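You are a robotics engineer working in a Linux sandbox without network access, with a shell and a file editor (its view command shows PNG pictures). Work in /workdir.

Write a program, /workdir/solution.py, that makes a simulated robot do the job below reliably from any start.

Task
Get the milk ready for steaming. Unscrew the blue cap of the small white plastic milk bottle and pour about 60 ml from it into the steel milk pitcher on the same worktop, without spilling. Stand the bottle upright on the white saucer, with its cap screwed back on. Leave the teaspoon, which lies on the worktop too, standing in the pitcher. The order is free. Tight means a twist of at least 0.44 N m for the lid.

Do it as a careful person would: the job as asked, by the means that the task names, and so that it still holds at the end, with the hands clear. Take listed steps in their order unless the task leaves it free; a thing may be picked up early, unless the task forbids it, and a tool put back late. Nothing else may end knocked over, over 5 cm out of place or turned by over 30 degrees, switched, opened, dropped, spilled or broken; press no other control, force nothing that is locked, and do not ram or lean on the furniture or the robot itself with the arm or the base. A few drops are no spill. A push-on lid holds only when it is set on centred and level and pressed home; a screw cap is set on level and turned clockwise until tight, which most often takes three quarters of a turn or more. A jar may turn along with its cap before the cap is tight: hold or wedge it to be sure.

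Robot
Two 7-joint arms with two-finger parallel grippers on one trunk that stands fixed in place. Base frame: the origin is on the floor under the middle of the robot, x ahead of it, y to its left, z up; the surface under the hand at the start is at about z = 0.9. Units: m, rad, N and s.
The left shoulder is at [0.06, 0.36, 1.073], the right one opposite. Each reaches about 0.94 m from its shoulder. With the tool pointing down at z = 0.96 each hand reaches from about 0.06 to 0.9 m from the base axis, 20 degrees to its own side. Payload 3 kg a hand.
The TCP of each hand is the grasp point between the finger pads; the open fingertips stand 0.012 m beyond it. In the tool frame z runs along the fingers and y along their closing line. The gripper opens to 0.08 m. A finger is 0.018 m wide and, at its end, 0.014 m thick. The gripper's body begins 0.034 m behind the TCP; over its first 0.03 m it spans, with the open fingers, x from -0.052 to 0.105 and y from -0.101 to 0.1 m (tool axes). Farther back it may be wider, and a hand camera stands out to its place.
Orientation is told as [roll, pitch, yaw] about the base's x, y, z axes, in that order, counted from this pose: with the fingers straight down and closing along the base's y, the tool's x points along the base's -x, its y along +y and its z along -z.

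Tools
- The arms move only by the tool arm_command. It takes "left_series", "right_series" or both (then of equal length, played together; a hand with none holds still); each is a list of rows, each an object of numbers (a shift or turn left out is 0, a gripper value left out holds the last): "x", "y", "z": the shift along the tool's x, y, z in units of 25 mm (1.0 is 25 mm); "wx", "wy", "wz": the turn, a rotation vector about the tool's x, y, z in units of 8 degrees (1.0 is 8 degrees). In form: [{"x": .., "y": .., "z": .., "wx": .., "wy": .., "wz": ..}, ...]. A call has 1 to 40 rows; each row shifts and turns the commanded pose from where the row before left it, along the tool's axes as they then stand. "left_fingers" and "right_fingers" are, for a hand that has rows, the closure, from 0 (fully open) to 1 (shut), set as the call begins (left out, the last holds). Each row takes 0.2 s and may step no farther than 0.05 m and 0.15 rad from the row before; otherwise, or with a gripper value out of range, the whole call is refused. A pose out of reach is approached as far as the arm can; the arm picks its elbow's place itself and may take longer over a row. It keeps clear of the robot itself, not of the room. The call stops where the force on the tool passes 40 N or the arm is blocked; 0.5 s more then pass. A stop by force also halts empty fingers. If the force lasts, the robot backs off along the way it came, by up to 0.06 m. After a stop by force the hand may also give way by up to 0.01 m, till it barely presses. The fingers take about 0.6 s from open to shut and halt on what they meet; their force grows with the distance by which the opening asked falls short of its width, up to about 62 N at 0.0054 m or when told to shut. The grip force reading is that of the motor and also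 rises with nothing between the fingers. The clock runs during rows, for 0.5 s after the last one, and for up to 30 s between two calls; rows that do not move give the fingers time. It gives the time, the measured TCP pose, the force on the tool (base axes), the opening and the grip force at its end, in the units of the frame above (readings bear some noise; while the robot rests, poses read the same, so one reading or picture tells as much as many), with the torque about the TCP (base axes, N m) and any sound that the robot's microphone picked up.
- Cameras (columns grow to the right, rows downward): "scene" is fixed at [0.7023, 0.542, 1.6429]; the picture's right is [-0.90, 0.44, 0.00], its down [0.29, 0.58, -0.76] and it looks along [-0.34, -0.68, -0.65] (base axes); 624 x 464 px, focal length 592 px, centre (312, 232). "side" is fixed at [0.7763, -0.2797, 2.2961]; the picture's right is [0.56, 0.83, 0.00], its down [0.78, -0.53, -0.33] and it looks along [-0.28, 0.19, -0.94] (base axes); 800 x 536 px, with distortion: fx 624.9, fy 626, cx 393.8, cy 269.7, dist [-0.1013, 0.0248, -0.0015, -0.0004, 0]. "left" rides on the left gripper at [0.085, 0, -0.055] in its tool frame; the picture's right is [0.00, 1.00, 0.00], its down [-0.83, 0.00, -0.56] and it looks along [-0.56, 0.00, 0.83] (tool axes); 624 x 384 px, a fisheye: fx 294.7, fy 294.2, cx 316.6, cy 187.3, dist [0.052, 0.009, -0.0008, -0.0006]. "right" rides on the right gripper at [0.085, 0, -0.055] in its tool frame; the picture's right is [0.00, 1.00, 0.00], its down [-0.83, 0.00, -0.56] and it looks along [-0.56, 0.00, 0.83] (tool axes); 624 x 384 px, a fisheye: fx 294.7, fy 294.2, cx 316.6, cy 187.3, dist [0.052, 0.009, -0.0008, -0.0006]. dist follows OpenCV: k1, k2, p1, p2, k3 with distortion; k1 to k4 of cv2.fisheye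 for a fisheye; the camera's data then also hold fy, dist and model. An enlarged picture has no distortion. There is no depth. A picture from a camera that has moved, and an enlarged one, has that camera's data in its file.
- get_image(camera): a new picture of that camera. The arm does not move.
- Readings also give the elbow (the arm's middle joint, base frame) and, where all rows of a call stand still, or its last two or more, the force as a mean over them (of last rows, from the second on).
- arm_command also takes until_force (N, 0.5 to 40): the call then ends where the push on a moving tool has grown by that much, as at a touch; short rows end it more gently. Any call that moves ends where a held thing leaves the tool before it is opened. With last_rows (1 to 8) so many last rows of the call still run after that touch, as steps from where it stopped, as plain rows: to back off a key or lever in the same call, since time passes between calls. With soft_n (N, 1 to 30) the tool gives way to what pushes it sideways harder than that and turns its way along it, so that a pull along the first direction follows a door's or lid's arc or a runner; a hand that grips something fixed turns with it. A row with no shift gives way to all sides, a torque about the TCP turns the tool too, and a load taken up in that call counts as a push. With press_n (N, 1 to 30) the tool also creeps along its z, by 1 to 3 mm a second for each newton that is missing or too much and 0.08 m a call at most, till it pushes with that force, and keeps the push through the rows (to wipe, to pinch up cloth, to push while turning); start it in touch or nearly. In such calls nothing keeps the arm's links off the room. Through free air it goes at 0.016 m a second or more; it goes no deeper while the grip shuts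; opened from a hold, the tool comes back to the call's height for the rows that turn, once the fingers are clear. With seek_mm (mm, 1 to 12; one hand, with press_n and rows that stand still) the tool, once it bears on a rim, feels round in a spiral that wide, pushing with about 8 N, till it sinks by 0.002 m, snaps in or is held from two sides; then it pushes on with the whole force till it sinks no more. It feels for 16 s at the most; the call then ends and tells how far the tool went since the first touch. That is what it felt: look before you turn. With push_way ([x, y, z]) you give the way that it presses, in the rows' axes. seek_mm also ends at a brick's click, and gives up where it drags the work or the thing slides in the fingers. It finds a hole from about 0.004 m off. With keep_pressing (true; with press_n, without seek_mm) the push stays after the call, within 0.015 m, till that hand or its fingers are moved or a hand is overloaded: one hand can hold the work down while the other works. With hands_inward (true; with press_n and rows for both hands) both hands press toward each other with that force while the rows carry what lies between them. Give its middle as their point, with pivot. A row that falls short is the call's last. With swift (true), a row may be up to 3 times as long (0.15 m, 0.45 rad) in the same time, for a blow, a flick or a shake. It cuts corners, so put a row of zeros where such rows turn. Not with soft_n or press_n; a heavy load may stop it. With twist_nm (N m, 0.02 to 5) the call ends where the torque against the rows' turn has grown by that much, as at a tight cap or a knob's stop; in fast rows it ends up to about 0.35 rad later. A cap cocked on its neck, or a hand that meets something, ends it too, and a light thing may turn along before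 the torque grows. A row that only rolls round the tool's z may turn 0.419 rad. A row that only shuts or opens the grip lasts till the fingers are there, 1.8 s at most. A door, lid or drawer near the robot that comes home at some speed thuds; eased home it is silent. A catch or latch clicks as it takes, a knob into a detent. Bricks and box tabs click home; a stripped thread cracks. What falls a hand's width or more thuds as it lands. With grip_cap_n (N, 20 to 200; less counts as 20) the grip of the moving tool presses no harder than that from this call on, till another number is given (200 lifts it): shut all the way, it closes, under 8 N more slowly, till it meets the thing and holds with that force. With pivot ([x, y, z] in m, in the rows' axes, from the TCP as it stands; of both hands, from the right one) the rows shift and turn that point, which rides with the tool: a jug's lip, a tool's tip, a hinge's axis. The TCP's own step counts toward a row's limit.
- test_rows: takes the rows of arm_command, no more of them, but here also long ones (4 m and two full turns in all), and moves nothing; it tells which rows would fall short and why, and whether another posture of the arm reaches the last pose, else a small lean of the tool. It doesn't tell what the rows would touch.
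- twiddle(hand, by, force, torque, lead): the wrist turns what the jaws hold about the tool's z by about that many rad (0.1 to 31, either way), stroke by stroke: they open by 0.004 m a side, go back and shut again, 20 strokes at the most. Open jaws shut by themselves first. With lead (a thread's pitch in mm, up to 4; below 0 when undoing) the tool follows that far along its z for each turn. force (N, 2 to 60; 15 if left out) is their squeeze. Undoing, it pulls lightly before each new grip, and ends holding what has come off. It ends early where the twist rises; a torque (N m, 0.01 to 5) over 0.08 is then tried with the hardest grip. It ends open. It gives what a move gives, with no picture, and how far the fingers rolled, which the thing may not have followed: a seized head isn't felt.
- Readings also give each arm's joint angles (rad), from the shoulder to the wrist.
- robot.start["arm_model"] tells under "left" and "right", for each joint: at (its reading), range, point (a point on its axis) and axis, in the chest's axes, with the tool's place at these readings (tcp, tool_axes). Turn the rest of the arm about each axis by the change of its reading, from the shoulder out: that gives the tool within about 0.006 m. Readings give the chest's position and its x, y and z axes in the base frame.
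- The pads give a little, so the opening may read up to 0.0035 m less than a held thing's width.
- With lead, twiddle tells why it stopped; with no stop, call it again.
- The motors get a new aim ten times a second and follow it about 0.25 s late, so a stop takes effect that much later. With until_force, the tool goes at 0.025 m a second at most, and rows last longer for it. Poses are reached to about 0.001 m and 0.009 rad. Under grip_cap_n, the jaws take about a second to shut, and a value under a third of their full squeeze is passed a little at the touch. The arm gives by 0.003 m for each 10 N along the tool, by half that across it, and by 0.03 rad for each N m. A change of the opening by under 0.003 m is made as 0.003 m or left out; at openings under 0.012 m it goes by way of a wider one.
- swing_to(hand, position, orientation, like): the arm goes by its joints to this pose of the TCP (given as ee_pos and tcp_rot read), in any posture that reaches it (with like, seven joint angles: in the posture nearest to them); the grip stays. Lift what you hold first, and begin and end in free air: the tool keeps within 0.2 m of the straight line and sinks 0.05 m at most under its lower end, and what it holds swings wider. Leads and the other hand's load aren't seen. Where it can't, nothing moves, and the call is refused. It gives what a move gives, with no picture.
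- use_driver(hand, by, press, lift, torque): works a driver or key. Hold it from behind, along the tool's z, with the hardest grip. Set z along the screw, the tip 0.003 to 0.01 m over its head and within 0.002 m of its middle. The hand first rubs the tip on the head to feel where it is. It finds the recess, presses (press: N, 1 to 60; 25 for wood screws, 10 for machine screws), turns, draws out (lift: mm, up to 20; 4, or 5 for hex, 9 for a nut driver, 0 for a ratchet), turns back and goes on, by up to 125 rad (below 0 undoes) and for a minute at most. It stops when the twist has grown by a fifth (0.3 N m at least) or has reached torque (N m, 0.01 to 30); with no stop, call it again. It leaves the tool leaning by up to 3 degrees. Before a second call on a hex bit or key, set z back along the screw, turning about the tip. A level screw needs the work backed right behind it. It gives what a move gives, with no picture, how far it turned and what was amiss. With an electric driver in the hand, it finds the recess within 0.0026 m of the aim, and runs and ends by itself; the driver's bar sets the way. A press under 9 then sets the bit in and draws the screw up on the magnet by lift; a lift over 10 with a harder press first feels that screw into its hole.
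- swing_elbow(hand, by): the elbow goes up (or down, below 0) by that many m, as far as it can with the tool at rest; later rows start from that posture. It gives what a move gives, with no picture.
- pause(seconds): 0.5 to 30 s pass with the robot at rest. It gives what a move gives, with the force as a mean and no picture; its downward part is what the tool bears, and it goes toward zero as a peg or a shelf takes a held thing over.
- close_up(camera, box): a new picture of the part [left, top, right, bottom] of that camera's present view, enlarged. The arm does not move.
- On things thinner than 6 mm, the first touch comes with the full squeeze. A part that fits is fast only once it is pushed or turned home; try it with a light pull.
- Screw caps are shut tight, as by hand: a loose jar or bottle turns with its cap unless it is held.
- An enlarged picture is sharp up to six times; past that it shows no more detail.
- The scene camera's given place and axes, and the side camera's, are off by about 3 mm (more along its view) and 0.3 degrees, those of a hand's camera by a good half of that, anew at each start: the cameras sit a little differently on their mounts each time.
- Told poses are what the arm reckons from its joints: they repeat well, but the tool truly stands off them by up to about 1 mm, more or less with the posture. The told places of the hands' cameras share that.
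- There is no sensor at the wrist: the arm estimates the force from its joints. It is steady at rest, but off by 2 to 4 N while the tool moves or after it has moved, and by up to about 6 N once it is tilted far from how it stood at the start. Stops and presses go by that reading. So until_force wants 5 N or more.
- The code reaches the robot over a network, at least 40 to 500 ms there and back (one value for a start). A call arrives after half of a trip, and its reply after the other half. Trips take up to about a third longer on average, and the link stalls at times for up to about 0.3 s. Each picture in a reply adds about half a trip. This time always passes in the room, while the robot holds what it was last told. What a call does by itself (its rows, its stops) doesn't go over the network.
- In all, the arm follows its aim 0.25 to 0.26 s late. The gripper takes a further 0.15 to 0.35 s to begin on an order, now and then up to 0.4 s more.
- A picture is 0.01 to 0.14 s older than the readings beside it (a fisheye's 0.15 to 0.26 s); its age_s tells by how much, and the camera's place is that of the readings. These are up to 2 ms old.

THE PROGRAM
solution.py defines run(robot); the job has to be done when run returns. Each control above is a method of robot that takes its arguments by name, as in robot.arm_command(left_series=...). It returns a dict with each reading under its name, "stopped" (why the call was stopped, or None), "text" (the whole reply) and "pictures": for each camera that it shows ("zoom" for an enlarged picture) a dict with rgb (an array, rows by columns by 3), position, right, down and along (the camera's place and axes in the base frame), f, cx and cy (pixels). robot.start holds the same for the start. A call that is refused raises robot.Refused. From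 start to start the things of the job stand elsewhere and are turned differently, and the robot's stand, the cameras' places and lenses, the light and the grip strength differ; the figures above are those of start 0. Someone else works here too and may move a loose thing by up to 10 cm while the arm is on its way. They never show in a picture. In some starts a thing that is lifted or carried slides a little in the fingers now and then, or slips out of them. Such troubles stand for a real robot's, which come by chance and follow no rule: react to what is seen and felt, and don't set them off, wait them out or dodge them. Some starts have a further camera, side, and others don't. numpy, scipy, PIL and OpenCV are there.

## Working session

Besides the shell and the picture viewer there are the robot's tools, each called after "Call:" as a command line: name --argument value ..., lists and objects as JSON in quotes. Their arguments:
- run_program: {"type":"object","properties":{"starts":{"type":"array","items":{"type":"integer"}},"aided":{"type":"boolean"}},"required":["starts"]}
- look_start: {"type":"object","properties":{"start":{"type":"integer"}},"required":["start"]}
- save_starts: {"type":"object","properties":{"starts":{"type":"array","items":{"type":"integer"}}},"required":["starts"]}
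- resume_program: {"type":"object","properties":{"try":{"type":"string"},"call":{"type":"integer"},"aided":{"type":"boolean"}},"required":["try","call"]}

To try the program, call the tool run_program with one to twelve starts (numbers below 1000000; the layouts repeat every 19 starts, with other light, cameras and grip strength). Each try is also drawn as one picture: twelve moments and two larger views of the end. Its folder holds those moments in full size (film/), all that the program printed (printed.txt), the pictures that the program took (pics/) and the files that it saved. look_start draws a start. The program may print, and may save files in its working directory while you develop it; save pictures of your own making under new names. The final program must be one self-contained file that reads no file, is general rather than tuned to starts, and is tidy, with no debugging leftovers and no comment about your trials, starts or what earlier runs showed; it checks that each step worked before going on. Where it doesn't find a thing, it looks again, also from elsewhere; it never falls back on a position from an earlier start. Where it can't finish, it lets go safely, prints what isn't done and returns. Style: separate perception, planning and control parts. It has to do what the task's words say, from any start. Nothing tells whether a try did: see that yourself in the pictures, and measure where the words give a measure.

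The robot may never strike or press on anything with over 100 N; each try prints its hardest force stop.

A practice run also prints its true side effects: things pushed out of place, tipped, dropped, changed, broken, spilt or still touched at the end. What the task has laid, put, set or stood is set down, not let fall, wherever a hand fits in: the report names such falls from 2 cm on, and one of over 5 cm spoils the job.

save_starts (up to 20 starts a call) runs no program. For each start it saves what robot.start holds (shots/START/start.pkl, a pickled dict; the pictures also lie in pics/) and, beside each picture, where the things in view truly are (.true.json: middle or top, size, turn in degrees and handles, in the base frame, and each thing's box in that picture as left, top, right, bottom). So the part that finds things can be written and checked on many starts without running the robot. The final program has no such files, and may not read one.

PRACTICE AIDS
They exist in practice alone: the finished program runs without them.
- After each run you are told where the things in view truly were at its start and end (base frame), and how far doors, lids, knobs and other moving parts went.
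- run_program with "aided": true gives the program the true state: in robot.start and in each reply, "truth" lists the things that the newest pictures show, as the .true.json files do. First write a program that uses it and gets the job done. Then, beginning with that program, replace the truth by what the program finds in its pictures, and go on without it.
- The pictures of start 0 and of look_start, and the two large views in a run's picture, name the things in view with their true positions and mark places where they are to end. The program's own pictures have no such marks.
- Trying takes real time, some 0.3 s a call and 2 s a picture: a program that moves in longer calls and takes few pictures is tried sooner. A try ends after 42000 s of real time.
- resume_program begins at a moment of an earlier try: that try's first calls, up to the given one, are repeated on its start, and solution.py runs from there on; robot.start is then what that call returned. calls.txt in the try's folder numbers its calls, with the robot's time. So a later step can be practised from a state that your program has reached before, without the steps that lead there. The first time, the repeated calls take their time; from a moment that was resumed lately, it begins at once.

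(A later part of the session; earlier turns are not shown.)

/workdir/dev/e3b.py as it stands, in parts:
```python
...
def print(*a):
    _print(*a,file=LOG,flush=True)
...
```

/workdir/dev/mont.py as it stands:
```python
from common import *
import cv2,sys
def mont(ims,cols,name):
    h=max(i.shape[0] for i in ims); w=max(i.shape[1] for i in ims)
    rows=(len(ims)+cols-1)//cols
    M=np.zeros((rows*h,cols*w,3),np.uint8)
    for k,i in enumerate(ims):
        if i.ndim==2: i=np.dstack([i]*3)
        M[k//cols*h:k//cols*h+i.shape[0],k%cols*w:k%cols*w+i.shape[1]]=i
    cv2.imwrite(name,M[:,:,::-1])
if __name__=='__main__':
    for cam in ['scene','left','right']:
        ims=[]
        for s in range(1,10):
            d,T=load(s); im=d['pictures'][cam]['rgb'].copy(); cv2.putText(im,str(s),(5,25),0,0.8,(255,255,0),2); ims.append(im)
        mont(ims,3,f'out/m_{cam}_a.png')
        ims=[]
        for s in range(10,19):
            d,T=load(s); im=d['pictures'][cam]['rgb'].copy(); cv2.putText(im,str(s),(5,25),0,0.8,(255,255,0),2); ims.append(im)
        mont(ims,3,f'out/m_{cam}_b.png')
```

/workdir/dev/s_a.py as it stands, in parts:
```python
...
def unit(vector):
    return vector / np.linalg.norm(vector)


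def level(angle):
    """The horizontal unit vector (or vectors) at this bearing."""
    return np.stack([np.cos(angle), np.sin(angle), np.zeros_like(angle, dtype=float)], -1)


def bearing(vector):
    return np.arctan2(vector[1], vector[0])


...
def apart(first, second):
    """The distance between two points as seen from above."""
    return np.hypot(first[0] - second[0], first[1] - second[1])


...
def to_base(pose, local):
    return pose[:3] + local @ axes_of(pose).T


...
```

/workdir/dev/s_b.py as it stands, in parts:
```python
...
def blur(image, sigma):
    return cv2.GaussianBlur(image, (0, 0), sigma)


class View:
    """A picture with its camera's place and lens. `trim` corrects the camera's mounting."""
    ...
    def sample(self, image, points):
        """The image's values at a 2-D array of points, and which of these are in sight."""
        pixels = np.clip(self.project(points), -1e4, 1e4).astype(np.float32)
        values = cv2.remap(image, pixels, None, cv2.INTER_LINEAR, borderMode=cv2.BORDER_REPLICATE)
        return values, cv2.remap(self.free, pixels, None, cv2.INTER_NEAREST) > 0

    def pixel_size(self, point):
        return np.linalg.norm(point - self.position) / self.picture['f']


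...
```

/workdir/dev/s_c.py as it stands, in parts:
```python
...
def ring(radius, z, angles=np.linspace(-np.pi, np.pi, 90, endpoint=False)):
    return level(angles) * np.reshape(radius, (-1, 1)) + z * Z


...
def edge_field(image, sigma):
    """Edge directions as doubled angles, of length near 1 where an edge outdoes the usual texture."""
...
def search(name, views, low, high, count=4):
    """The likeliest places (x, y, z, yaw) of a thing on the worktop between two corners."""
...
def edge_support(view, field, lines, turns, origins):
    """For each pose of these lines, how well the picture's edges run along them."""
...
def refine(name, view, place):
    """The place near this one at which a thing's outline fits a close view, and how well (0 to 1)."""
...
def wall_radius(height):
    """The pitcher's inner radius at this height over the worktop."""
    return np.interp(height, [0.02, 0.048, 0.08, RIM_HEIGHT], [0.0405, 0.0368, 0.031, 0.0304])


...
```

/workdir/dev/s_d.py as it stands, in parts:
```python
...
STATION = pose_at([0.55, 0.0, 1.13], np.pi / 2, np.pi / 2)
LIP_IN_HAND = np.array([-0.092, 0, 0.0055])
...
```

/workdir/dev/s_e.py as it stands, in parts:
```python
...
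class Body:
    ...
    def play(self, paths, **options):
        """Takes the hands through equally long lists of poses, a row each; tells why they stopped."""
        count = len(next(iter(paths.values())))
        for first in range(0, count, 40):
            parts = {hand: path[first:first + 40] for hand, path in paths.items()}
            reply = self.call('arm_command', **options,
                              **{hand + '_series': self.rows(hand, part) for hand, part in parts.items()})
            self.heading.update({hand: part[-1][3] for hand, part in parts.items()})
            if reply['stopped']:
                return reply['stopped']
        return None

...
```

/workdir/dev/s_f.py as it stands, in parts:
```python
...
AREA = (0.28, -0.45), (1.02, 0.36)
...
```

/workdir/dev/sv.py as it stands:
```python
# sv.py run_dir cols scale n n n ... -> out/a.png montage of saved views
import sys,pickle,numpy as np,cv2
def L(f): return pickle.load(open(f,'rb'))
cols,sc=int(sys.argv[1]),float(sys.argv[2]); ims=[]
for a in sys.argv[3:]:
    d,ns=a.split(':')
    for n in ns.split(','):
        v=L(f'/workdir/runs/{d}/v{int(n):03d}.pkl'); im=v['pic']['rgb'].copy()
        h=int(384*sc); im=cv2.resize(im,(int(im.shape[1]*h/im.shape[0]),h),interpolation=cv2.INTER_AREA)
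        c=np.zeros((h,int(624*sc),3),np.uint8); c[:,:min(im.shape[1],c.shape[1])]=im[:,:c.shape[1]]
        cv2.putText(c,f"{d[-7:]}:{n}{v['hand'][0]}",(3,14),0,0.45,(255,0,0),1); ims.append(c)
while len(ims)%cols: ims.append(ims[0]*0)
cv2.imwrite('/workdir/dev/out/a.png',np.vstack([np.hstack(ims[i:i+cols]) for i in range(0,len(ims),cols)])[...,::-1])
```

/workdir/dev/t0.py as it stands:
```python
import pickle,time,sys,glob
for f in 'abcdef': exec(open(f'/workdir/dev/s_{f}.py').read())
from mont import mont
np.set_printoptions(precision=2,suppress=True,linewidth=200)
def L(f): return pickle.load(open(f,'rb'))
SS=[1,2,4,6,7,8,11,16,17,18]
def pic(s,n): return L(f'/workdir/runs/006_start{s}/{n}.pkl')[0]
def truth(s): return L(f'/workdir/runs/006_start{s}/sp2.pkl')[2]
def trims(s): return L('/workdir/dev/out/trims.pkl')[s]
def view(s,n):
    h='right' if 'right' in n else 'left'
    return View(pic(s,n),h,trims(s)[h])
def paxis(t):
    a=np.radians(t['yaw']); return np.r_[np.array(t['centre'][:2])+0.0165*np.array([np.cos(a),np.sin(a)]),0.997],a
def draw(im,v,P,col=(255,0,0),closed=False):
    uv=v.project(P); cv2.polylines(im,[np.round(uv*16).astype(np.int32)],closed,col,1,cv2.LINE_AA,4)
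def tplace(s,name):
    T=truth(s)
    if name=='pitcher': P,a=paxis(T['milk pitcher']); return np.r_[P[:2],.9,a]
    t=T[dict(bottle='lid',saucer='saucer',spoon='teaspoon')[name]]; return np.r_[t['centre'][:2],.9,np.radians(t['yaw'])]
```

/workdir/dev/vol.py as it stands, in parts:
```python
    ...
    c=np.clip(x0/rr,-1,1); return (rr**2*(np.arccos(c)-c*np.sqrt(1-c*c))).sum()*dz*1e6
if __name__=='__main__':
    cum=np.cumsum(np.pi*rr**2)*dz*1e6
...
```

View /workdir/dev/out/b.png

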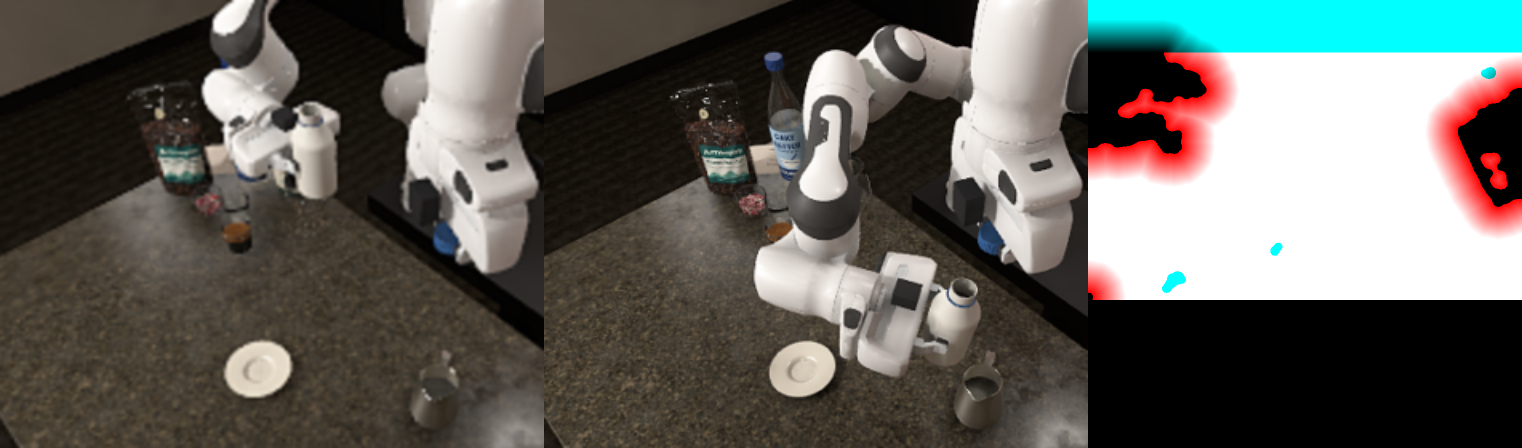

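```bash
cd /workdir/runs; f() { grep -v "get_image\|close_up" | cut -c1-200 | sed 's/arm_command//; s/np.float64//g'; }; sed -n '/^3[0-9] /,/^76 /p' 008_start27/log.txt | f | grep -v "choose\|pour" | cut -c1-170; echo; sed -n '/stand_spoon/,$p' 008_start27/log.txt | f; echo; grep "T milk bottle\|T lid\|^[3-6][0-9] " 008_start30/log.txt | sed -n '/^38 /,/^70 /p' | f | cut -c1-125
```

```text
30 t=64.7 open_bottle/lift_bottle  {until_force: 8.0, left: 16} | l [0.4034, -0.2397, 1.0505] [0.001, 0.002, -1.052] F[0.1, 1.4, -2.9] g0.0801 0.0 
31 t=69.1 open_bottle/lift_bottle  {left: 9, left_fingers: 1.0, grip_cap_n: 45} | l [0.4029, -0.2399, 1.0506] [0.0, 0.002, -1.052] F[-0.5, 1.2, -3.0] g0.0411 40.6 
      T milk bottle [0.403, -0.24, 0.977] -177.0 0
      T lid [0.403, -0.24, 1.049] -177.0 0
32 t=70.8 open_bottle/lift_bottle  {left: 5} | l [0.4037, -0.2395, 1.0798] [0.001, 0.0, -1.052] F[0.4, 1.7, -7.0] g0.0411 41.3 
      T milk bottle [0.404, -0.239, 1.006] -177.0 0
      T lid [0.404, -0.239, 1.078] -177.0 0
33 t=76.9 open_bottle  {left: 27} | l [0.5502, 0.0056, 1.2201] [-0.001, 0.003, -0.002] F[0.6, -2.1, -4.1] g0.0411 40.2 
      T milk bottle [0.55, 0.006, 1.146] -117.0 0
      T lid [0.55, 0.006, 1.218] -117.0 0
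35 t=86.0 open_bottle  {right: 40} | r [0.5499, -0.0903, 1.1297] [0.546, -1.566, 1.025] F[2.2, -0.9, -1.5] g0.0801 0.0 
37 t=88.7 open_bottle  {right: 8} | r [0.5498, 0.0005, 1.1307] [-2.058, -1.571, -2.653] F[1.6, -0.1, -2.9] g0.0801 0.1 
38 t=91.8 open_bottle  {right: 9, right_fingers: 1.0, grip_cap_n: 35} | r [0.5499, 0.0004, 1.1307] [-2.046, -1.571, -2.665] F[1.4, -0.1, -2.7] g0.0687 29.6 
40 t=126.3 open_bottle twiddle {hand: left, by: -12.0, force: 40, torque: 2.0, lead: -3} | l [0.5489, 0.0055, 1.229] [-0.003, -0.011, 1.053] F[-0.8, -0.5, -2.0] g0.0408 3
    {'fingers rolled': -7.33, 'strokes': 3} [[-0.14, -0.16, -0.09]]
      T milk bottle [0.549, 0.007, 1.145] -104.0 0
      T lid [0.549, 0.006, 1.226] -58.0 0
42 t=128.6 open_bottle  {left: 6} | l [0.5489, 0.0059, 1.259] [-0.003, -0.011, 1.053] F[-1.4, 0.9, -1.4] g0.0408 38.8 
      T lid [0.549, 0.006, 1.256] -58.0 0
43 t=132.1 open_bottle/view_mouth  {left: 14} | l [0.5697, 0.0053, 1.3118] [0.0, 0.0, 0.002] F[-0.7, 0.9, 0.0] g0.0408 39.1 
      T lid [0.57, 0.006, 1.309] -118.0 1
      T milk bottle [0.52, -0.233, 1.202] -105.0 1
50 t=141.8 find/go  {left: 12} | l [0.5121, -0.0453, 1.3304] [0.002, 0.0, -0.733] F[1.0, -0.7, -0.7] g0.0408 38.3 
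      T lid [0.512, -0.045, 1.328] -161.0 1
   refine pitcher [ 0.5385 -0.0696  0.9     2.042 ] 0.65
      T milk bottle [0.541, -0.125, 1.141] -104.0 10
      T milk bottle [0.54, -0.123, 1.079] -105.0 21
      T milk bottle [0.54, -0.124, 1.079] -105.0 21
      T lid [0.478, -0.037, 1.15] -147.0 15
      T lid [0.478, -0.037, 1.151] -147.0 15
   refine pitcher [ 0.5377 -0.0693  0.9     8.2729] 0.82
      T lid [0.511, -0.046, 1.328] -160.0 1
      T milk bottle [0.54, -0.125, 1.141] -104.0 10
      T lid [0.512, -0.045, 1.328] -160.0 1
62 t=161.2 close_bottle  {right: 11} | r [0.5493, 0.0003, 1.1301] [2.628, -1.568, -1.059] F[1.3, -1.1, -6.3] g0.0663 31.7 
      T milk bottle [0.55, 0.007, 1.142] -105.0 1
63 t=163.9 close_bottle/view_mouth  {left: 10} | l [0.5709, 0.005, 1.312] [-0.001, 0.002, -0.005] F[-0.1, -0.5, -0.3] g0.0406 37.8 
      T milk bottle [0.55, 0.007, 1.143] -105.0 1
      T lid [0.571, 0.005, 1.308] -123.0 1
68 t=171.0 close_bottle  {left: 25} | l [0.5491, 0.0054, 1.2366] [-0.005, -0.009, 1.049] F[0.8, 0.9, -0.2] g0.0406 38.2 
      T lid [0.549, 0.005, 1.233] -62.0 0
70 t=173.5 close_bottle  {until_force: 6.0, left: 10} | l [0.5491, 0.0056, 1.2289] [-0.005, -0.01, 1.057] F[0.3, 0.7, 0.7] g0.0406 38.1 | STOP stopped in row 7 (left hand
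    {'stopped in row 7 (left hand)': "the force on the tool changed by as much as was asked; the commanded pose now lies on the row's line, as far along as the tool got"}
      T milk bottle [0.55, 0.007, 1.141] -105.0 2
      T lid [0.549, 0.006, 1.225] -62.0 0
72 t=217.3 close_bottle twiddle {hand: left, by: 14.0, force: 30, torque: 0.65, lead: 3} | l [0.5498, 0.0053, 1.2257] [0.019, 0.012, -1.691] F[0.1, 0.6, -1.5] g0.0626 0.0
    {'fingers rolled': 9.599, 'strokes': 5} [[-0.25, -0.01, 0.0]]
      T milk bottle [0.55, 0.007, 1.141] -105.0 0
      T lid [0.55, 0.006, 1.213] 78.0 0
74 t=222.6 close_bottle  {left: 21} | l [0.5498, 0.0057, 1.2257] [0.002, 0.001, 0.0] F[1.1, -1.4, -1.0] g0.0626 0.1 
75 t=226.1 close_bottle  {left: 9, left_fingers: 1.0, grip_cap_n: 45} | l [0.55, 0.0057, 1.2257] [0.002, 0.003, 0.0] F[0.8, -1.5, -0.8] g0.0403 39.8 
76 t=228.1 close_bottle  {right: 5, right_fingers: 0.0, grip_cap_n: 200} | r [0.5499, -0.0002, 1.1285] [0.675, -1.567, 0.894] F[2.4, -1.1, -1.3] g0.0801 0.1 

106 t=297.3 stand_spoon/park  {right: 23} | r [0.4203, -0.5492, 1.3708] [0.002, 0.0, -0.005] F[2.2, 0.9, -2.6] g0.0801 0.1 
   choose ('left', array([ 0.3048,  0.0714,  0.9158, -1.1139,  0.    ,  0.4887]), (2.08)) 0.6 s
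   choose ('left', array([ 0.3048,  0.0714,  0.9158, -1.1139,  0.    ,  0.4887]), (2.08)) 0.5 s
109 t=303.8 approach/go  {left: 25} | l [0.3044, 0.0721, 1.0555] [0.002, 0.489, -1.108] F[0.3, -0.1, -0.7] g0.0801 0.1 
   refine spoon [0.3063 0.0949 0.9    1.4181] 0.28
   refine spoon [0.307  0.0633 0.9    1.6121] 0.31
   refine spoon [ 0.3035  0.1513  0.9    -1.5408] 0.32
   refine spoon [ 0.215   0.1748  0.9    -1.6568] 0.17
   choose ('left', array([ 0.3149,  0.0941,  1.15  , -0.8065,  0.    ,  0.    ]), (0.0)) 0.4 s
116 t=310.5 find/go  {left: 16} | l [0.3154, 0.0942, 1.1506] [-0.005, 0.002, -0.808] F[0.7, -1.4, -0.5] g0.0801 0.1 
   refine spoon [0.3022 0.1    0.9    1.4681] 0.36
   refine spoon [0.2957 0.1013 0.9    1.6753] 0.5
   choose ('left', array([ 0.2998,  0.0684,  0.9159, -0.9427,  0.    ,  0.733 ]), (2.09)) 0.6 s
121 t=316.7 approach/go  {left: 17} | l [0.3001, 0.0685, 1.0557] [0.002, 0.733, -0.944] F[-1.4, -1.8, -1.1] g0.0801 0.0 
   refine spoon [0.2972 0.1048 0.9    1.6893] 0.39
124 t=319.5 stand_spoon/lift_spoon  {left: 5, left_fingers: 0.508, grip_cap_n: 200} | l [0.3001, 0.0685, 1.0558] [0.002, 0.733, -0.944] F[-1.4, -1.7, -1.0] g0.0399 0.0 
125 t=322.2 stand_spoon/lift_spoon  {left: 10} | l [0.3016, 0.0719, 0.9218] [0.0, 0.736, -0.927] F[-0.3, 0.1, -1.7] g0.0399 0.0 
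126 t=324.2 stand_spoon/lift_spoon  {until_force: 5.0, left: 6} | l [0.302, 0.0717, 0.9151] [0.002, 0.736, -0.925] F[-0.3, -0.1, -0.7] g0.0399 0.0 | STOP stopped in row 6 (left hand): the f
    {'stopped in row 6 (left hand)': "the force on the tool changed by as much as was asked; the commanded pose now lies on the row's line, as far along as the tool got"} [[-0.22, -0.11, -0.08]]
127 t=325.6 stand_spoon/lift_spoon  {left: 3} | l [0.302, 0.0718, 0.9156] [0.0, 0.737, -0.927] F[-0.2, 0.2, -0.6] g0.0399 0.0 
129 t=329.7 stand_spoon/lift_spoon  {left: 9, left_fingers: 1.0, grip_cap_n: 60} | l [0.3019, 0.0719, 0.9156] [-0.006, 0.728, -0.93] F[-0.3, 0.4, -1.2] g0.0 36.1 
130 t=331.2 stand_spoon/lift_spoon  {left: 4} | l [0.3012, 0.0718, 0.9356] [-0.006, 0.728, -0.93] F[0.2, 0.7, -3.1] g0.0 36.7 

38 t=84.5 open_bottle  {right: 9, right_fingers: 1.0, grip_cap_n: 35} | r [0.5496, -0.0003, 1.1292] [-0.258, -1.565, 1.829] F
      T milk bottle [0.55, 0.006, 1.146] -104.0 1
      T lid [0.549, 0.006, 1.218] -104.0 1
40 t=118.2 open_bottle twiddle {hand: left, by: -12.0, force: 40, torque: 2.0, lead: -3} | l [0.5502, 0.006, 1.2297] [-0.005,
      T milk bottle [0.55, 0.006, 1.146] -104.0 0
      T lid [0.55, 0.005, 1.227] -44.0 0
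42 t=120.2 open_bottle  {left: 6} | l [0.5497, 0.0063, 1.2601] [-0.005, -0.005, 1.047] F[0.5, -1.6, -2.3] g0.0412 35.9 
      T lid [0.55, 0.006, 1.258] -43.0 0
43 t=123.5 open_bottle/view_mouth  {left: 14} | l [0.5708, 0.0049, 1.3119] [0.0, 0.0, 0.005] F[0.0, -0.1, 0.6] g0.0412 36.2 
      T lid [0.57, 0.005, 1.31] -103.0 1
      T milk bottle [0.551, 0.006, 1.146] -104.0 0
      T milk bottle [0.55, 0.006, 1.146] -104.0 0
48 t=128.6 pour  {right: 19} | r [0.5197, -0.2396, 1.1904] [-1.993, -1.567, -2.721] F[-1.0, 0.6, -3.7] g0.0664 27.2 
      T milk bottle [0.52, -0.234, 1.205] -105.0 1
50 t=132.1 find/go  {left: 14} | l [0.3735, 0.0123, 1.33] [0.0, -0.002, -0.838] F[0.9, -1.0, -0.1] g0.0412 35.9 
      T lid [0.373, 0.013, 1.328] -151.0 1
54 t=138.4 pour/go  {right: 25} | r [0.4213, -0.0223, 1.1294] [0.017, -1.424, 2.435] F[2.1, -0.2, -3.9] g0.0664 27.6 
      T milk bottle [0.415, -0.017, 1.141] -55.0 10
      T lid [0.373, 0.013, 1.328] -152.0 1
55 t=140.8 pour  {right: 9} | r [0.4222, -0.0214, 1.044] [0.0, -1.22, 2.459] F[1.0, 0.1, -3.4] g0.0664 27.3 
      T milk bottle [0.414, -0.015, 1.054] -55.0 21
57 t=145.6 pour/go  {left: 20} | l [0.3825, 0.088, 1.1532] [-0.004, -0.279, -1.728] F[-0.9, 0.6, 1.6] g0.0412 35.2 
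      T lid [0.382, 0.087, 1.151] 158.0 16
      T lid [0.383, 0.087, 1.151] 158.0 16
      T lid [0.383, 0.088, 1.151] 158.0 16
60 t=150.5 pour  {left: 20} | l [0.3733, 0.0127, 1.3308] [0.002, -0.007, -0.85] F[-0.5, -0.5, -0.7] g0.0412 36.0 
      T lid [0.373, 0.013, 1.328] -152.0 0
61 t=152.9 pour  {right: 9} | r [0.4213, -0.0215, 1.1298] [0.007, -1.424, 2.449] F[0.7, 0.1, -4.0] g0.0664 27.7 
      T milk bottle [0.415, -0.016, 1.137] -55.0 9
62 t=158.5 close_bottle  {right: 25} | r [0.5497, 0.0001, 1.1305] [-1.065, -1.566, 2.639] F[-1.1, -0.3, -4.1] g0.0664 26.8 
      T milk bottle [0.55, 0.007, 1.133] -105.0 2
63 t=161.5 close_bottle/view_mouth  {left: 12} | l [0.5703, 0.0057, 1.3104] [-0.002, 0.005, -0.002] F[-2.0, 0.3, 0.0] g0.0412
      T lid [0.57, 0.006, 1.308] -103.0 1
68 t=167.5 close_bottle  {left: 24} | l [0.55, 0.0061, 1.2381] [-0.004, -0.01, 1.051] F[0.2, 1.5, 2.5] g0.0412 36.0 
      T lid [0.55, 0.006, 1.236] -43.0 0
      T milk bottle [0.55, 0.007, 1.132] -105.0 2
      T lid [0.55, 0.006, 1.216] -43.0 0
      T milk bottle [0.55, 0.007, 1.133] -105.0 0
      T lid [0.55, 0.007, 1.205] -65.0 0
      T lid [0.55, 0.008, 1.205] -65.0 0
      T milk bottle [0.55, 0.008, 1.131] -105.0 0
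      T lid [0.55, 0.008, 1.203] -65.0 0
      T milk bottle [0.55, 0.007, 1.131] -105.0 0
      T milk bottle [0.551, 0.008, 1.132] -105.0 0
      T lid [0.55, 0.008, 1.204] -65.0 0
      T milk bottle [0.619, -0.12, 1.013] -146.0 0
      T lid [0.62, -0.12, 1.085] -105.0 0
      T milk bottle [0.619, -0.121, 0.977] -146.0 1
      T lid [0.62, -0.12, 1.049] -105.0 1
      T milk bottle [0.619, -0.121, 0.977] -145.0 1
      T lid [0.619, -0.12, 1.049] -105.0 1
      T milk bottle [0.619, -0.122, 0.976] -145.0 0
      T lid [0.619, -0.122, 1.049] -105.0 0
      T milk bottle [0.619, -0.122, 0.977] -145.0 0
      T lid [0.618, -0.121, 1.049] -105.0 0
      T milk bottle [0.619, -0.121, 1.006] -145.0 0
      T lid [0.619, -0.121, 1.078] -105.0 0
      T milk bottle [0.71, -0.252, 1.03] -159.0 1
      T lid [0.71, -0.251, 1.102] -119.0 1
      T milk bottle [0.712, -0.251, 0.993] -159.0 1
      T lid [0.712, -0.251, 1.065] -119.0 1
      T milk bottle [0.712, -0.251, 0.987] -159.0 1
      T lid [0.712, -0.251, 1.059] -119.0 1
      T milk bottle [0.713, -0.251, 0.987] -159.0 1
      T lid [0.713, -0.25, 1.059] -119.0 1
```

```bash
cd /workdir/dev; cat >> t0.py <<'EOF'
def sview(f,trim=None):
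    d=L(f); v=View(d['pic'],d['hand'],d['trim'] if trim is None else trim[d['hand']]); v.free=np.unpackbits(d['free'])[:v.free.size].reshape(v.free.shape); v.d=d; return v
def survey_views(run):
    R=L(f'/workdir/runs/{run}/room.pkl'); V=[]
    for f in sorted(glob.glob(f'/workdir/runs/{run}/v*.pkl')):
        v=sview(f,R['trim'])
        if 'survey' not in v.d['where']: break
        V.append(v)
    return V,R
def tpl(T,name):
    if name=='pitcher': P,a=paxis(T['milk pitcher']); return np.r_[P[:2],.9,a]
    t=T[dict(bottle='milk bottle',saucer='saucer',spoon='teaspoon')[name]]; return np.r_[t['centre'][:2],.9,np.radians(t['yaw'])]
EOF
cat > t10.py <<'EOF'
from t0 import *
for run in sorted(glob.glob('/workdir/runs/00[78]*')):
    run=run.split('/')[-1]; V,R=survey_views(run); T=V[-1].d['truth']; tp=tpl(T,'spoon')
    G=search('spoon',V,*AREA)
    print(run,tp)
    for g in G:
        f=sorted([refine('spoon',v,g)[1] for v in V])[::-1]
        print('   ',g,'TRUE' if apart(g,tp)<.02 else '',np.array(f[:4]))
EOF
python3 t10.py
```

```text
007_start1 [0.55 0.07 0.9  1.69]
    [0.55 0.07 0.9  1.66] TRUE [0.48 0.45 0.45 0.43]
    [0.31 0.09 0.9  1.66]  [0.45 0.29 0.28 0.27]
    [ 0.3   0.19  0.9  -1.57]  [0.45 0.33 0.3  0.27]
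    [0.53 0.35 0.9  0.26]  [0.28 0.24 0.13 0.13]
007_start4 [ 0.42 -0.09  0.9   2.11]
    [ 0.43 -0.09  0.9   2.09] TRUE [0.53 0.53 0.46 0.43]
    [0.44 0.34 0.9  1.83]  [0.36 0.35 0.31 0.3 ]
    [0.51 0.36 0.9  2.01]  [0. 0. 0. 0.]
    [ 0.63 -0.18  0.9   2.36]  [0.35 0.29 0.26 0.25]
007_start7 [0.89 0.21 0.9  1.22]
    [0.89 0.21 0.9  1.22] TRUE [0.51 0.39 0.39 0.38]
    [ 0.77 -0.2   0.9   2.62]  [0.14 0.13 0.13 0.09]
    [0.88 0.17 0.9  1.22]  [0.21 0.19 0.18 0.17]
    [ 0.71 -0.12  0.9  -1.31]  [0.15 0.12 0.12 0.12]
007_start8 [ 0.86  0.18  0.9  -2.06]
    [ 0.86  0.19  0.9  -2.01] TRUE [0.56 0.42 0.31 0.3 ]
    [ 0.3   0.19  0.9  -1.57]  [0.48 0.31 0.31 0.26]
    [0.3  0.09 0.9  1.66]  [0.48 0.48 0.32 0.31]
    [ 0.9   0.25  0.9  -2.36]  [0.12 0.1  0.09 0.08]
008_start20 [0.55 0.07 0.9  1.69]
    [0.55 0.07 0.9  1.66] TRUE [0.52 0.5  0.45 0.39]
    [ 0.3   0.19  0.9  -1.57]  [0.49 0.32 0.32 0.3 ]
    [0.31 0.09 0.9  1.66]  [0.49 0.31 0.26 0.23]
    [ 0.3  -0.16  0.9  -1.66]  [0.48 0.45 0.28 0.26]
008_start23 [ 0.42 -0.09  0.9   2.11]
    [ 0.43 -0.09  0.9   2.09] TRUE [0.52 0.49 0.42 0.42]
    [0.44 0.34 0.9  1.83]  [0.26 0.25 0.24 0.24]
    [0.49 0.36 0.9  1.66]  [0.13 0.   0.   0.  ]
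    [0.62 0.35 0.9  0.61]  [0.49 0.48 0.46 0.42]
008_start26 [0.89 0.21 0.9  1.22]
    [0.89 0.21 0.9  1.22] TRUE [0.47 0.4  0.39 0.38]
    [ 0.77 -0.2   0.9   2.62]  [0.23 0.16 0.14 0.12]
    [0.88 0.17 0.9  1.22]  [0.2  0.18 0.17 0.16]
    [ 0.71 -0.12  0.9  -1.31]  [0.15 0.13 0.13 0.12]
008_start27 [ 0.86  0.18  0.9  -2.06]
    [ 0.86  0.19  0.9  -2.01] TRUE [0.55 0.41 0.32 0.3 ]
    [ 0.3   0.19  0.9  -1.57]  [0.48 0.32 0.31 0.25]
    [0.31 0.1  0.9  1.66]  [0.5  0.49 0.31 0.27]
    [ 0.31 -0.13  0.9   1.66]  [0.47 0.46 0.29 0.29]
008_start30 [0.59 0.2  0.9  0.19]
    [0.58 0.21 0.9  0.17] TRUE [0.39 0.38 0.38 0.36]
    [ 0.3   0.19  0.9  -1.57]  [0.43 0.3  0.25 0.24]
    [ 0.65 -0.23  0.9   0.87]  [0.18 0.17 0.15 0.14]
    [0.31 0.1  0.9  1.66]  [0.44 0.27 0.24 0.23]
```

```bash
cd /workdir/dev; python3 sv.py 3 0.85 008_start30:117,120,125,128,130,136,71,73,105 && echo ok
```

```text
ok
```

View /workdir/dev/out/a.png

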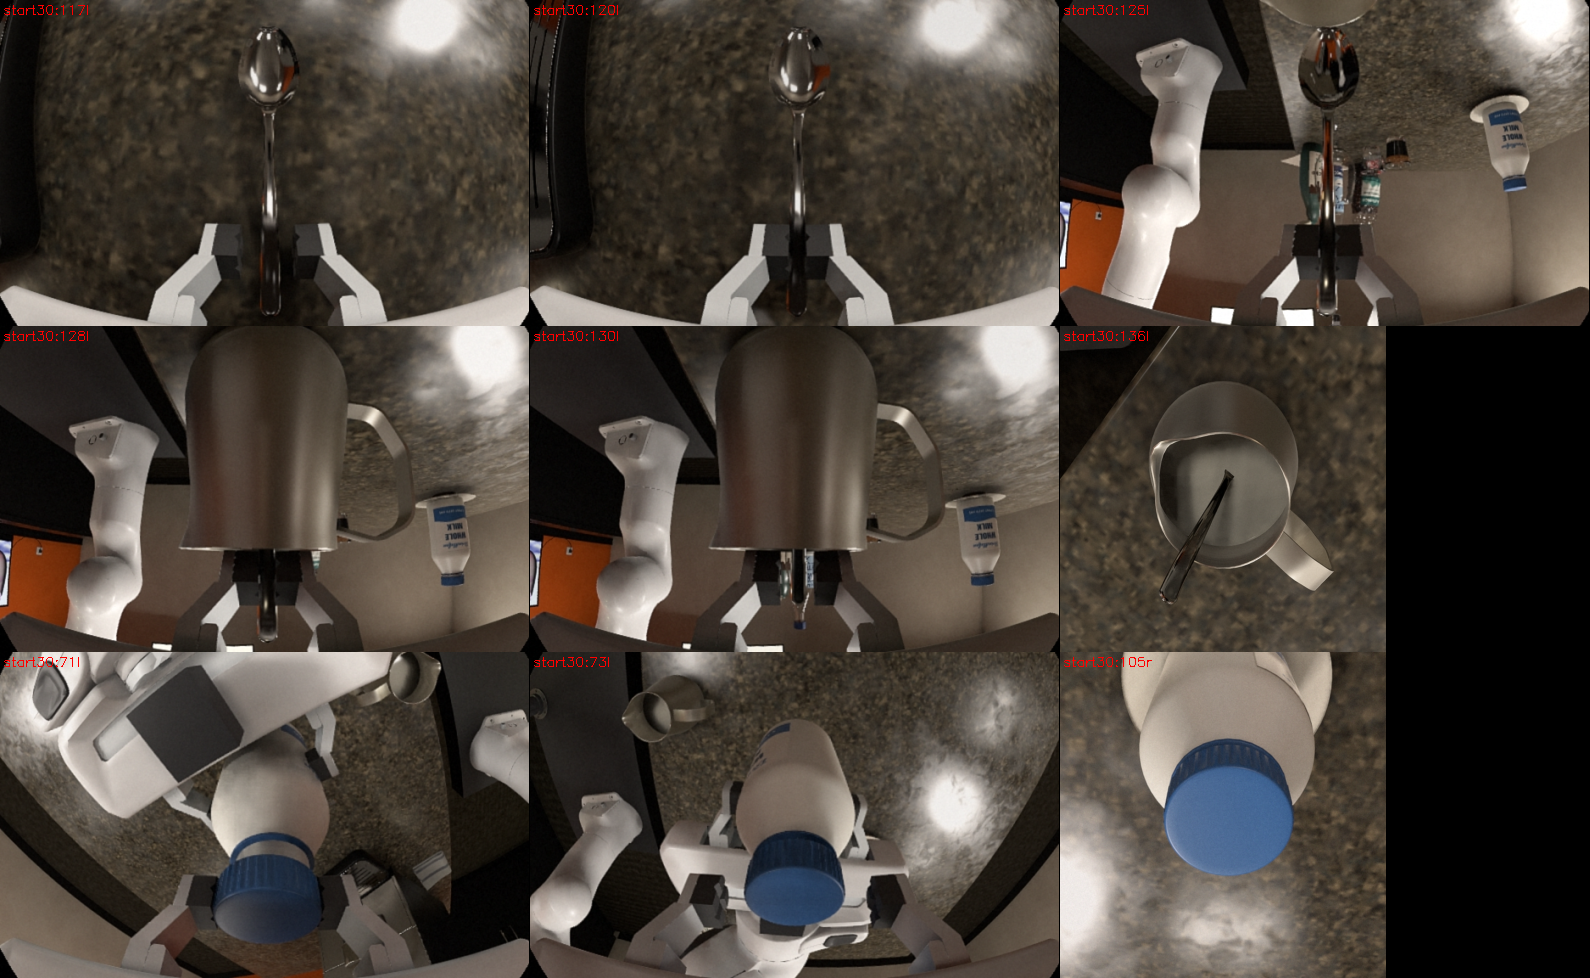

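```bash
cd /workdir/dev; cat > t11.py <<'EOF'
from t0 import *
v=sview('/workdir/runs/008_start30/v128.pkl'); P=v.d['places']['pitcher']; P2=sview('/workdir/runs/008_start30/v136.pkl').d['places']['pitcher']
print(P*1e3,tpl(v.d['truth'],'pitcher')*1e3,v.position)
P=tpl(v.d['truth'],'pitcher')
D=apart(v.position,P); b=bearing(v.position-P[:3])
rs=np.arange(0.026,0.046,0.00005); zs=np.arange(0.102,-0.002,-0.00015)
ims=[];prof=[]
for side in (1,-1):
    pts=P[:3]+level(b+side*np.arccos(rs/D))[None]*rs[None,:,None]+zs[:,None,None]*Z
    im=v.sample(v.picture['rgb'],pts)[0]; im=np.clip(im.astype(float)*2.2,0,255).astype(np.uint8).copy()
    for r in np.arange(.028,.046,.002): cv2.line(im,(int((r-.026)/.00005),0),(int((r-.026)/.00005),12),(255,0,0),1); cv2.putText(im,str(round(r*1e3)),(int((r-.026)/.00005)-8,24),0,.35,(255,255,0))
    for z in np.arange(0,.1,.01): y=int((.102-z)/.00015); cv2.line(im,(0,y),(399,y),(255,0,0),1); cv2.putText(im,str(round(z*1e3)),(0,y-2),0,.35,(255,255,0))
    hs=np.arange(0.02,.097,.001); cv2.polylines(im,[np.c_[(wall_radius(hs)-.026)/.00005,(.102-hs)/.00015].astype(np.int32)],False,(0,255,0),1)
    ims.append(im)
cv2.imwrite('out/a.png',np.hstack(ims)[...,::-1])
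EOF
python3 t11.py
```

```text
[ 371.25   19.15  900.   3298.67] [  369.52    18.14   900.   -3089.23] [0.37 0.13 1.  ]
```

View /workdir/dev/out/a.png

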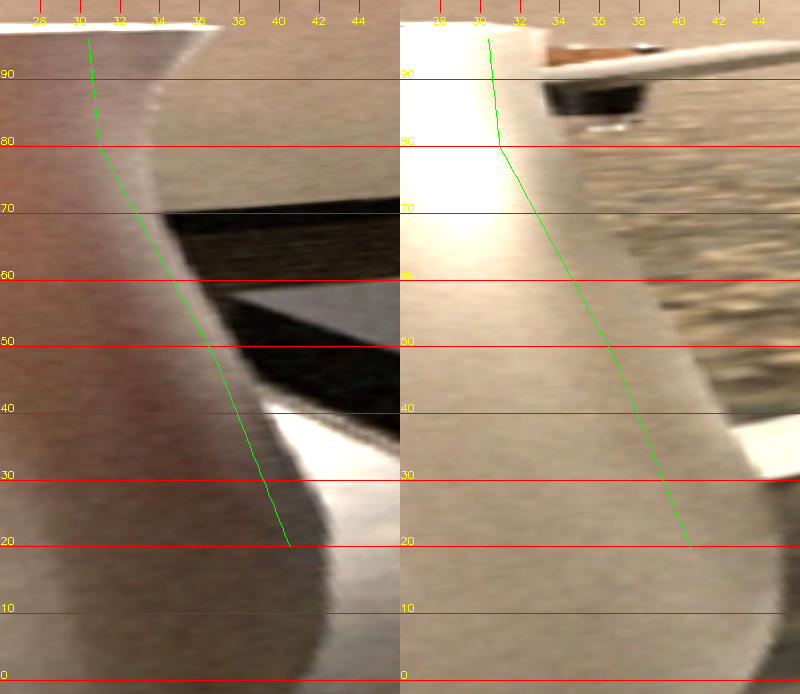

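```bash
cd /workdir/dev; grep -n "view_mouth" ../runs/008_start30/log.txt | cut -c1-110; python3 sv.py 3 1.0 008_start30:45,65,66 008_start27:45,65,66 008_start23:45,65,66 && python3 - <<'EOF'
import cv2,numpy as np
a=cv2.imread('/workdir/dev/out/a.png'); cv2.imwrite('/workdir/dev/out/a.png',np.hstack([a[:,k*624:k*624+384] for k in range(3)]))
EOF
```

```text
64:43 t=123.5 open_bottle/view_mouth arm_command {left: 14} | l [0.5708, 0.0049, 1.3119] [0.0, 0.0, 0.005] F[0
66:44 t=123.5 open_bottle/view_mouth get_image {camera: left} 
68:45 t=123.5 open_bottle/view_mouth close_up {camera: left, box: [241, 59, 387, 205]} 
70:46 t=123.5 open_bottle/view_mouth close_up {camera: left, box: [210, 199, 411, 384]} 
71:47 t=123.5 open_bottle/view_mouth get_image {camera: right} 
100:63 t=161.5 close_bottle/view_mouth arm_command {left: 12} | l [0.5703, 0.0057, 1.3104] [-0.002, 0.005, -0.
102:64 t=161.5 close_bottle/view_mouth get_image {camera: left} 
103:65 t=161.5 close_bottle/view_mouth close_up {camera: left, box: [239, 60, 386, 208]} 
104:66 t=161.5 close_bottle/view_mouth close_up {camera: left, box: [210, 198, 411, 384]} 
105:67 t=161.5 close_bottle/view_mouth get_image {camera: right} 
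```

View /workdir/dev/out/a.png

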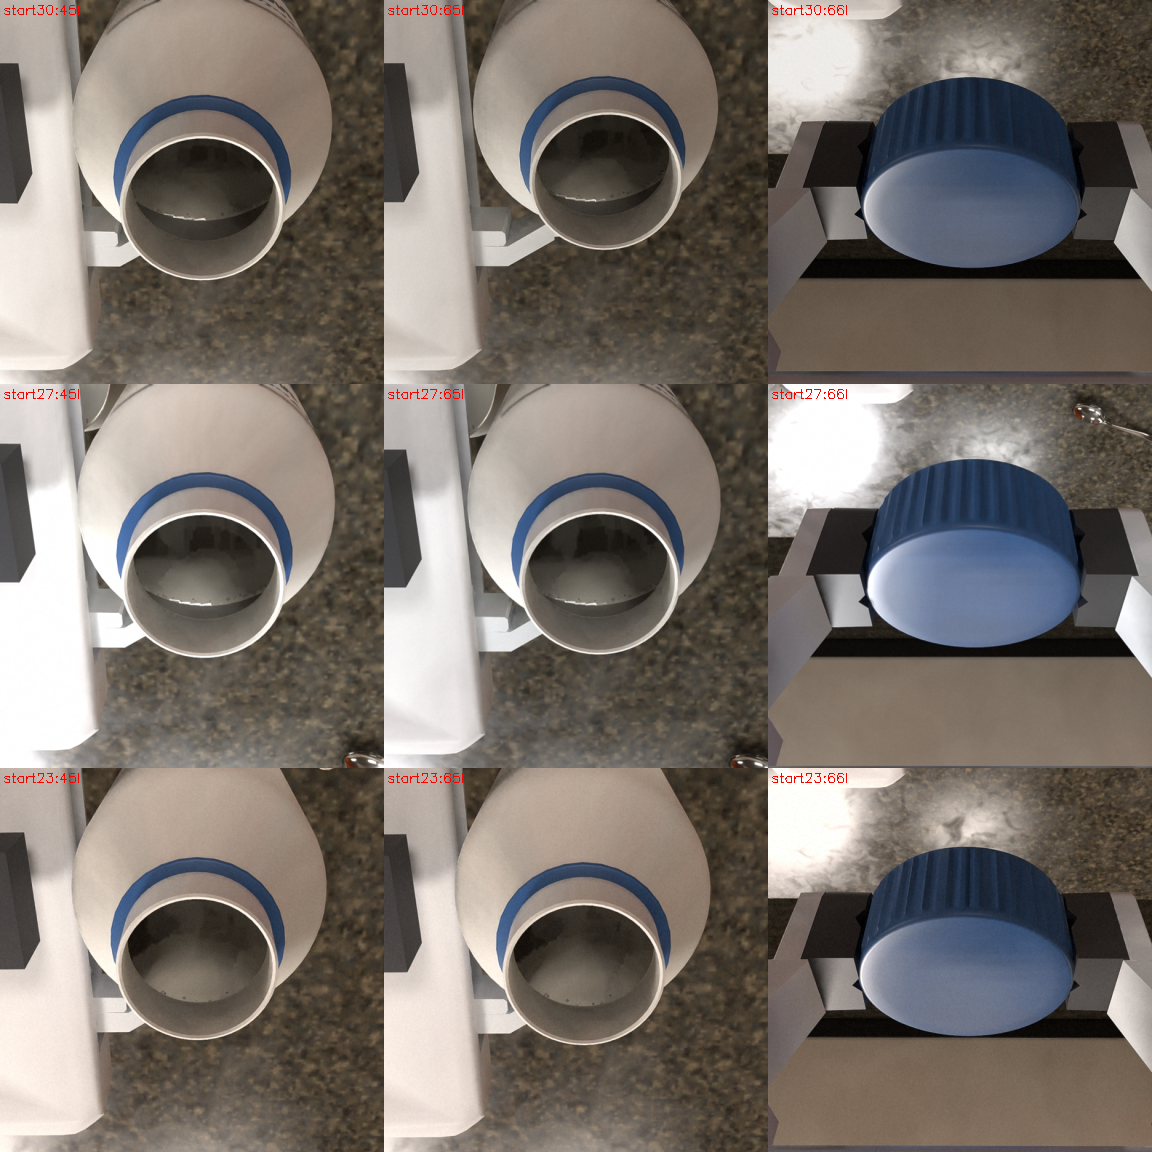

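```bash
cd /workdir/dev; cat > t12.py <<'EOF'
from t0 import *
def arc(radius,z,middle,half,n=40): return ring(radius,z,middle+np.radians(np.linspace(-half,half,n)))
def fit_outline(view, field, parts, axes, origin, moves, reaches, stages):
    pixel=view.pixel_size(origin)
    def scores(turns,origins,soft):
        each=[edge_support(view,soft,lines,turns,origins) for lines in parts]
        return 0.5*(np.mean(each,0)+np.min(each,0))
    for k,step in enumerate(stages):
        spans=[np.arange(-r,r+1) for r in (reaches if k==0 else np.minimum(reaches,2))]
        twists=step*np.array(list(itertools.product(*spans)))@moves
        turns=Rotation.from_rotvec(twists[:,3:]).as_matrix()@axes; origins=origin+twists[:,:3]
        best=scores(turns,origins,blur(field,max(0.6*step/pixel,0.8))).argmax()
        axes,origin=turns[best],origins[best]
    return axes,origin,scores(axes[None],origin[None],blur(field,.8))[0]
def sight_moves(view,origin):
    way=unit(origin-view.position); a=unit(np.cross(way,view.axes[:,1]))
    return np.c_[[a,np.cross(way,a),4*way],np.zeros((3,3))]
RUNS=[r.split('/')[-1] for r in sorted(glob.glob('/workdir/runs/00[78]*'))]
def radial(view,img,axes,origin,z,mid,half,rs):
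    pts=origin+(level(mid+np.radians(np.linspace(-half,half,80)))[None]*rs[:,None,None]+z*Z)@axes.T
    return view.sample(img,pts)[0].mean(1)
if __name__=='__main__':
  ims=[]
  for run in RUNS:
    for n in (45,65):
        try: v=sview(f'/workdir/runs/{run}/v{n:03d}.pkl')
        except FileNotFoundError: continue
        lip=to_base(STATION,LIP_IN_HAND); b=bearing(v.position-lip); t=time.time()
        parts=[[ring(.0170,0)]]
        parts=[[arc(.0170,0,b,100)],[arc(.0178,0,b+np.pi,80)],[arc(.0178,-.014,b,60)],[arc(.021,-.019,b,80)]]
        f=edge_field(v.grey,.8)
        ax,o,s=fit_outline(v,f,parts[:2],np.eye(3),lip,sight_moves(v,lip),[10,10,4],(.001,.0004,.00016,.00006))
        T=v.d['truth']['milk bottle']; tl=np.array(T['centre'])+[0,0,.0765]
        rs=np.arange(.015,.024,.00005)
        def peak(img,z,mid,half,sg,lo,hi):
            g=np.gradient(radial(v,img,ax,o,z,mid,half,rs))*sg; g[(rs<lo)|(rs>hi)]=-9; return rs[g.argmax()]*1e3
        print(run[-7:],n,(o-tl)*1e3,T['tilt'],round(s,2),'in',np.array([peak(v.grey,0,b+k*np.pi/2,30,1,.015,.018) for k in range(4)]),'out',np.array([peak(v.grey,0,b+k*np.pi/2,30,-1,.017,.019) for k in range(4)]),
           'ring',np.array([peak(v.blue,z,b+k*1.0,15,sg,.015,.024) for z,sg in ((-.014,1),(-.019,-1)) for k in (-1,0,1)]))
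EOF
python3 t12.py
```

```text
_start1 45 [ 2.12  3.73 -2.64] 1 0.87 in [16.45 17.3  17.25 16.85] out [17.05 18.75 17.75 18.25] ring [18.25 18.4  18.9  20.7  20.05 21.3 ]
_start4 45 [ 4.67  0.89 -9.2 ] 0 0.88 in [16.3  17.2  17.65 17.25] out [17.05 19.   19.   19.  ] ring [19.05 18.65 19.   21.45 20.35 21.3 ]
_start7 45 [ 2.58  0.9  -2.6 ] 1 0.87 in [16.75 17.25 17.25 16.9 ] out [17.35 18.6  17.75 18.2 ] ring [18.4  18.5  18.65 20.9  20.3  21.15]
_start8 45 [ 0.41  2.42 -4.06] 1 0.89 in [16.4  17.15 17.25 16.85] out [17.05 18.6  17.75 18.25] ring [18.35 18.4  18.75 20.75 20.15 21.2 ]
start20 45 [ 4.9   1.16 -8.79] 0 0.88 in [16.3  17.2  17.7  17.15] out [17.05 19.   19.   19.  ] ring [18.85 18.45 18.9  21.2  20.25 21.4 ]
start20 65 [ 2.62  0.75 -3.06] 0 0.89 in [16.4 17.2 17.2 16.8] out [17.05 18.6  17.75 18.25] ring [18.4  18.4  18.7  20.7  20.05 21.15]
start23 45 [ 2.34  1.13 -3.03] 0 0.87 in [16.6  17.15 17.3  16.9 ] out [17.15 18.55 17.75 18.2 ] ring [18.4  18.4  18.6  20.85 20.15 20.95]
start23 65 [ 3.23  1.67 -3.77] 1 0.88 in [16.75 17.3  17.3  17.  ] out [17.35 18.7  17.75 18.25] ring [18.45 18.7  19.   20.85 20.45 21.35]
start26 45 [ 3.64 -0.35 -7.59] 0 0.86 in [16.25 17.2  17.6  17.15] out [17.05 19.   19.   19.  ] ring [19.   18.5  18.75 21.4  20.25 21.15]
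start27 45 [ 2.46  0.51 -2.48] 0 0.87 in [16.7  17.25 16.4  16.9 ] out [17.3  18.6  17.75 18.25] ring [18.6  18.65 18.75 21.1  20.45 21.2 ]
start27 65 [ 2.    3.22 -3.53] 1 0.9 in [16.7  17.2  17.25 17.  ] out [17.3  18.6  17.75 18.2 ] ring [18.3  18.6  19.   20.8  20.45 21.5 ]
start30 45 [ 2.49  1.74 -2.13] 0 0.87 in [16.5  17.3  17.35 16.85] out [17.05 18.65 17.8  18.2 ] ring [18.4  18.4  18.7  20.95 20.15 21.15]
start30 65 [ 1.7   5.09 -3.36] 2 0.87 in [16.65 17.2  17.35 17.  ] out [17.25 18.65 17.8  18.2 ] ring [18.05 18.4  19.1  20.5  20.2  21.25]
```

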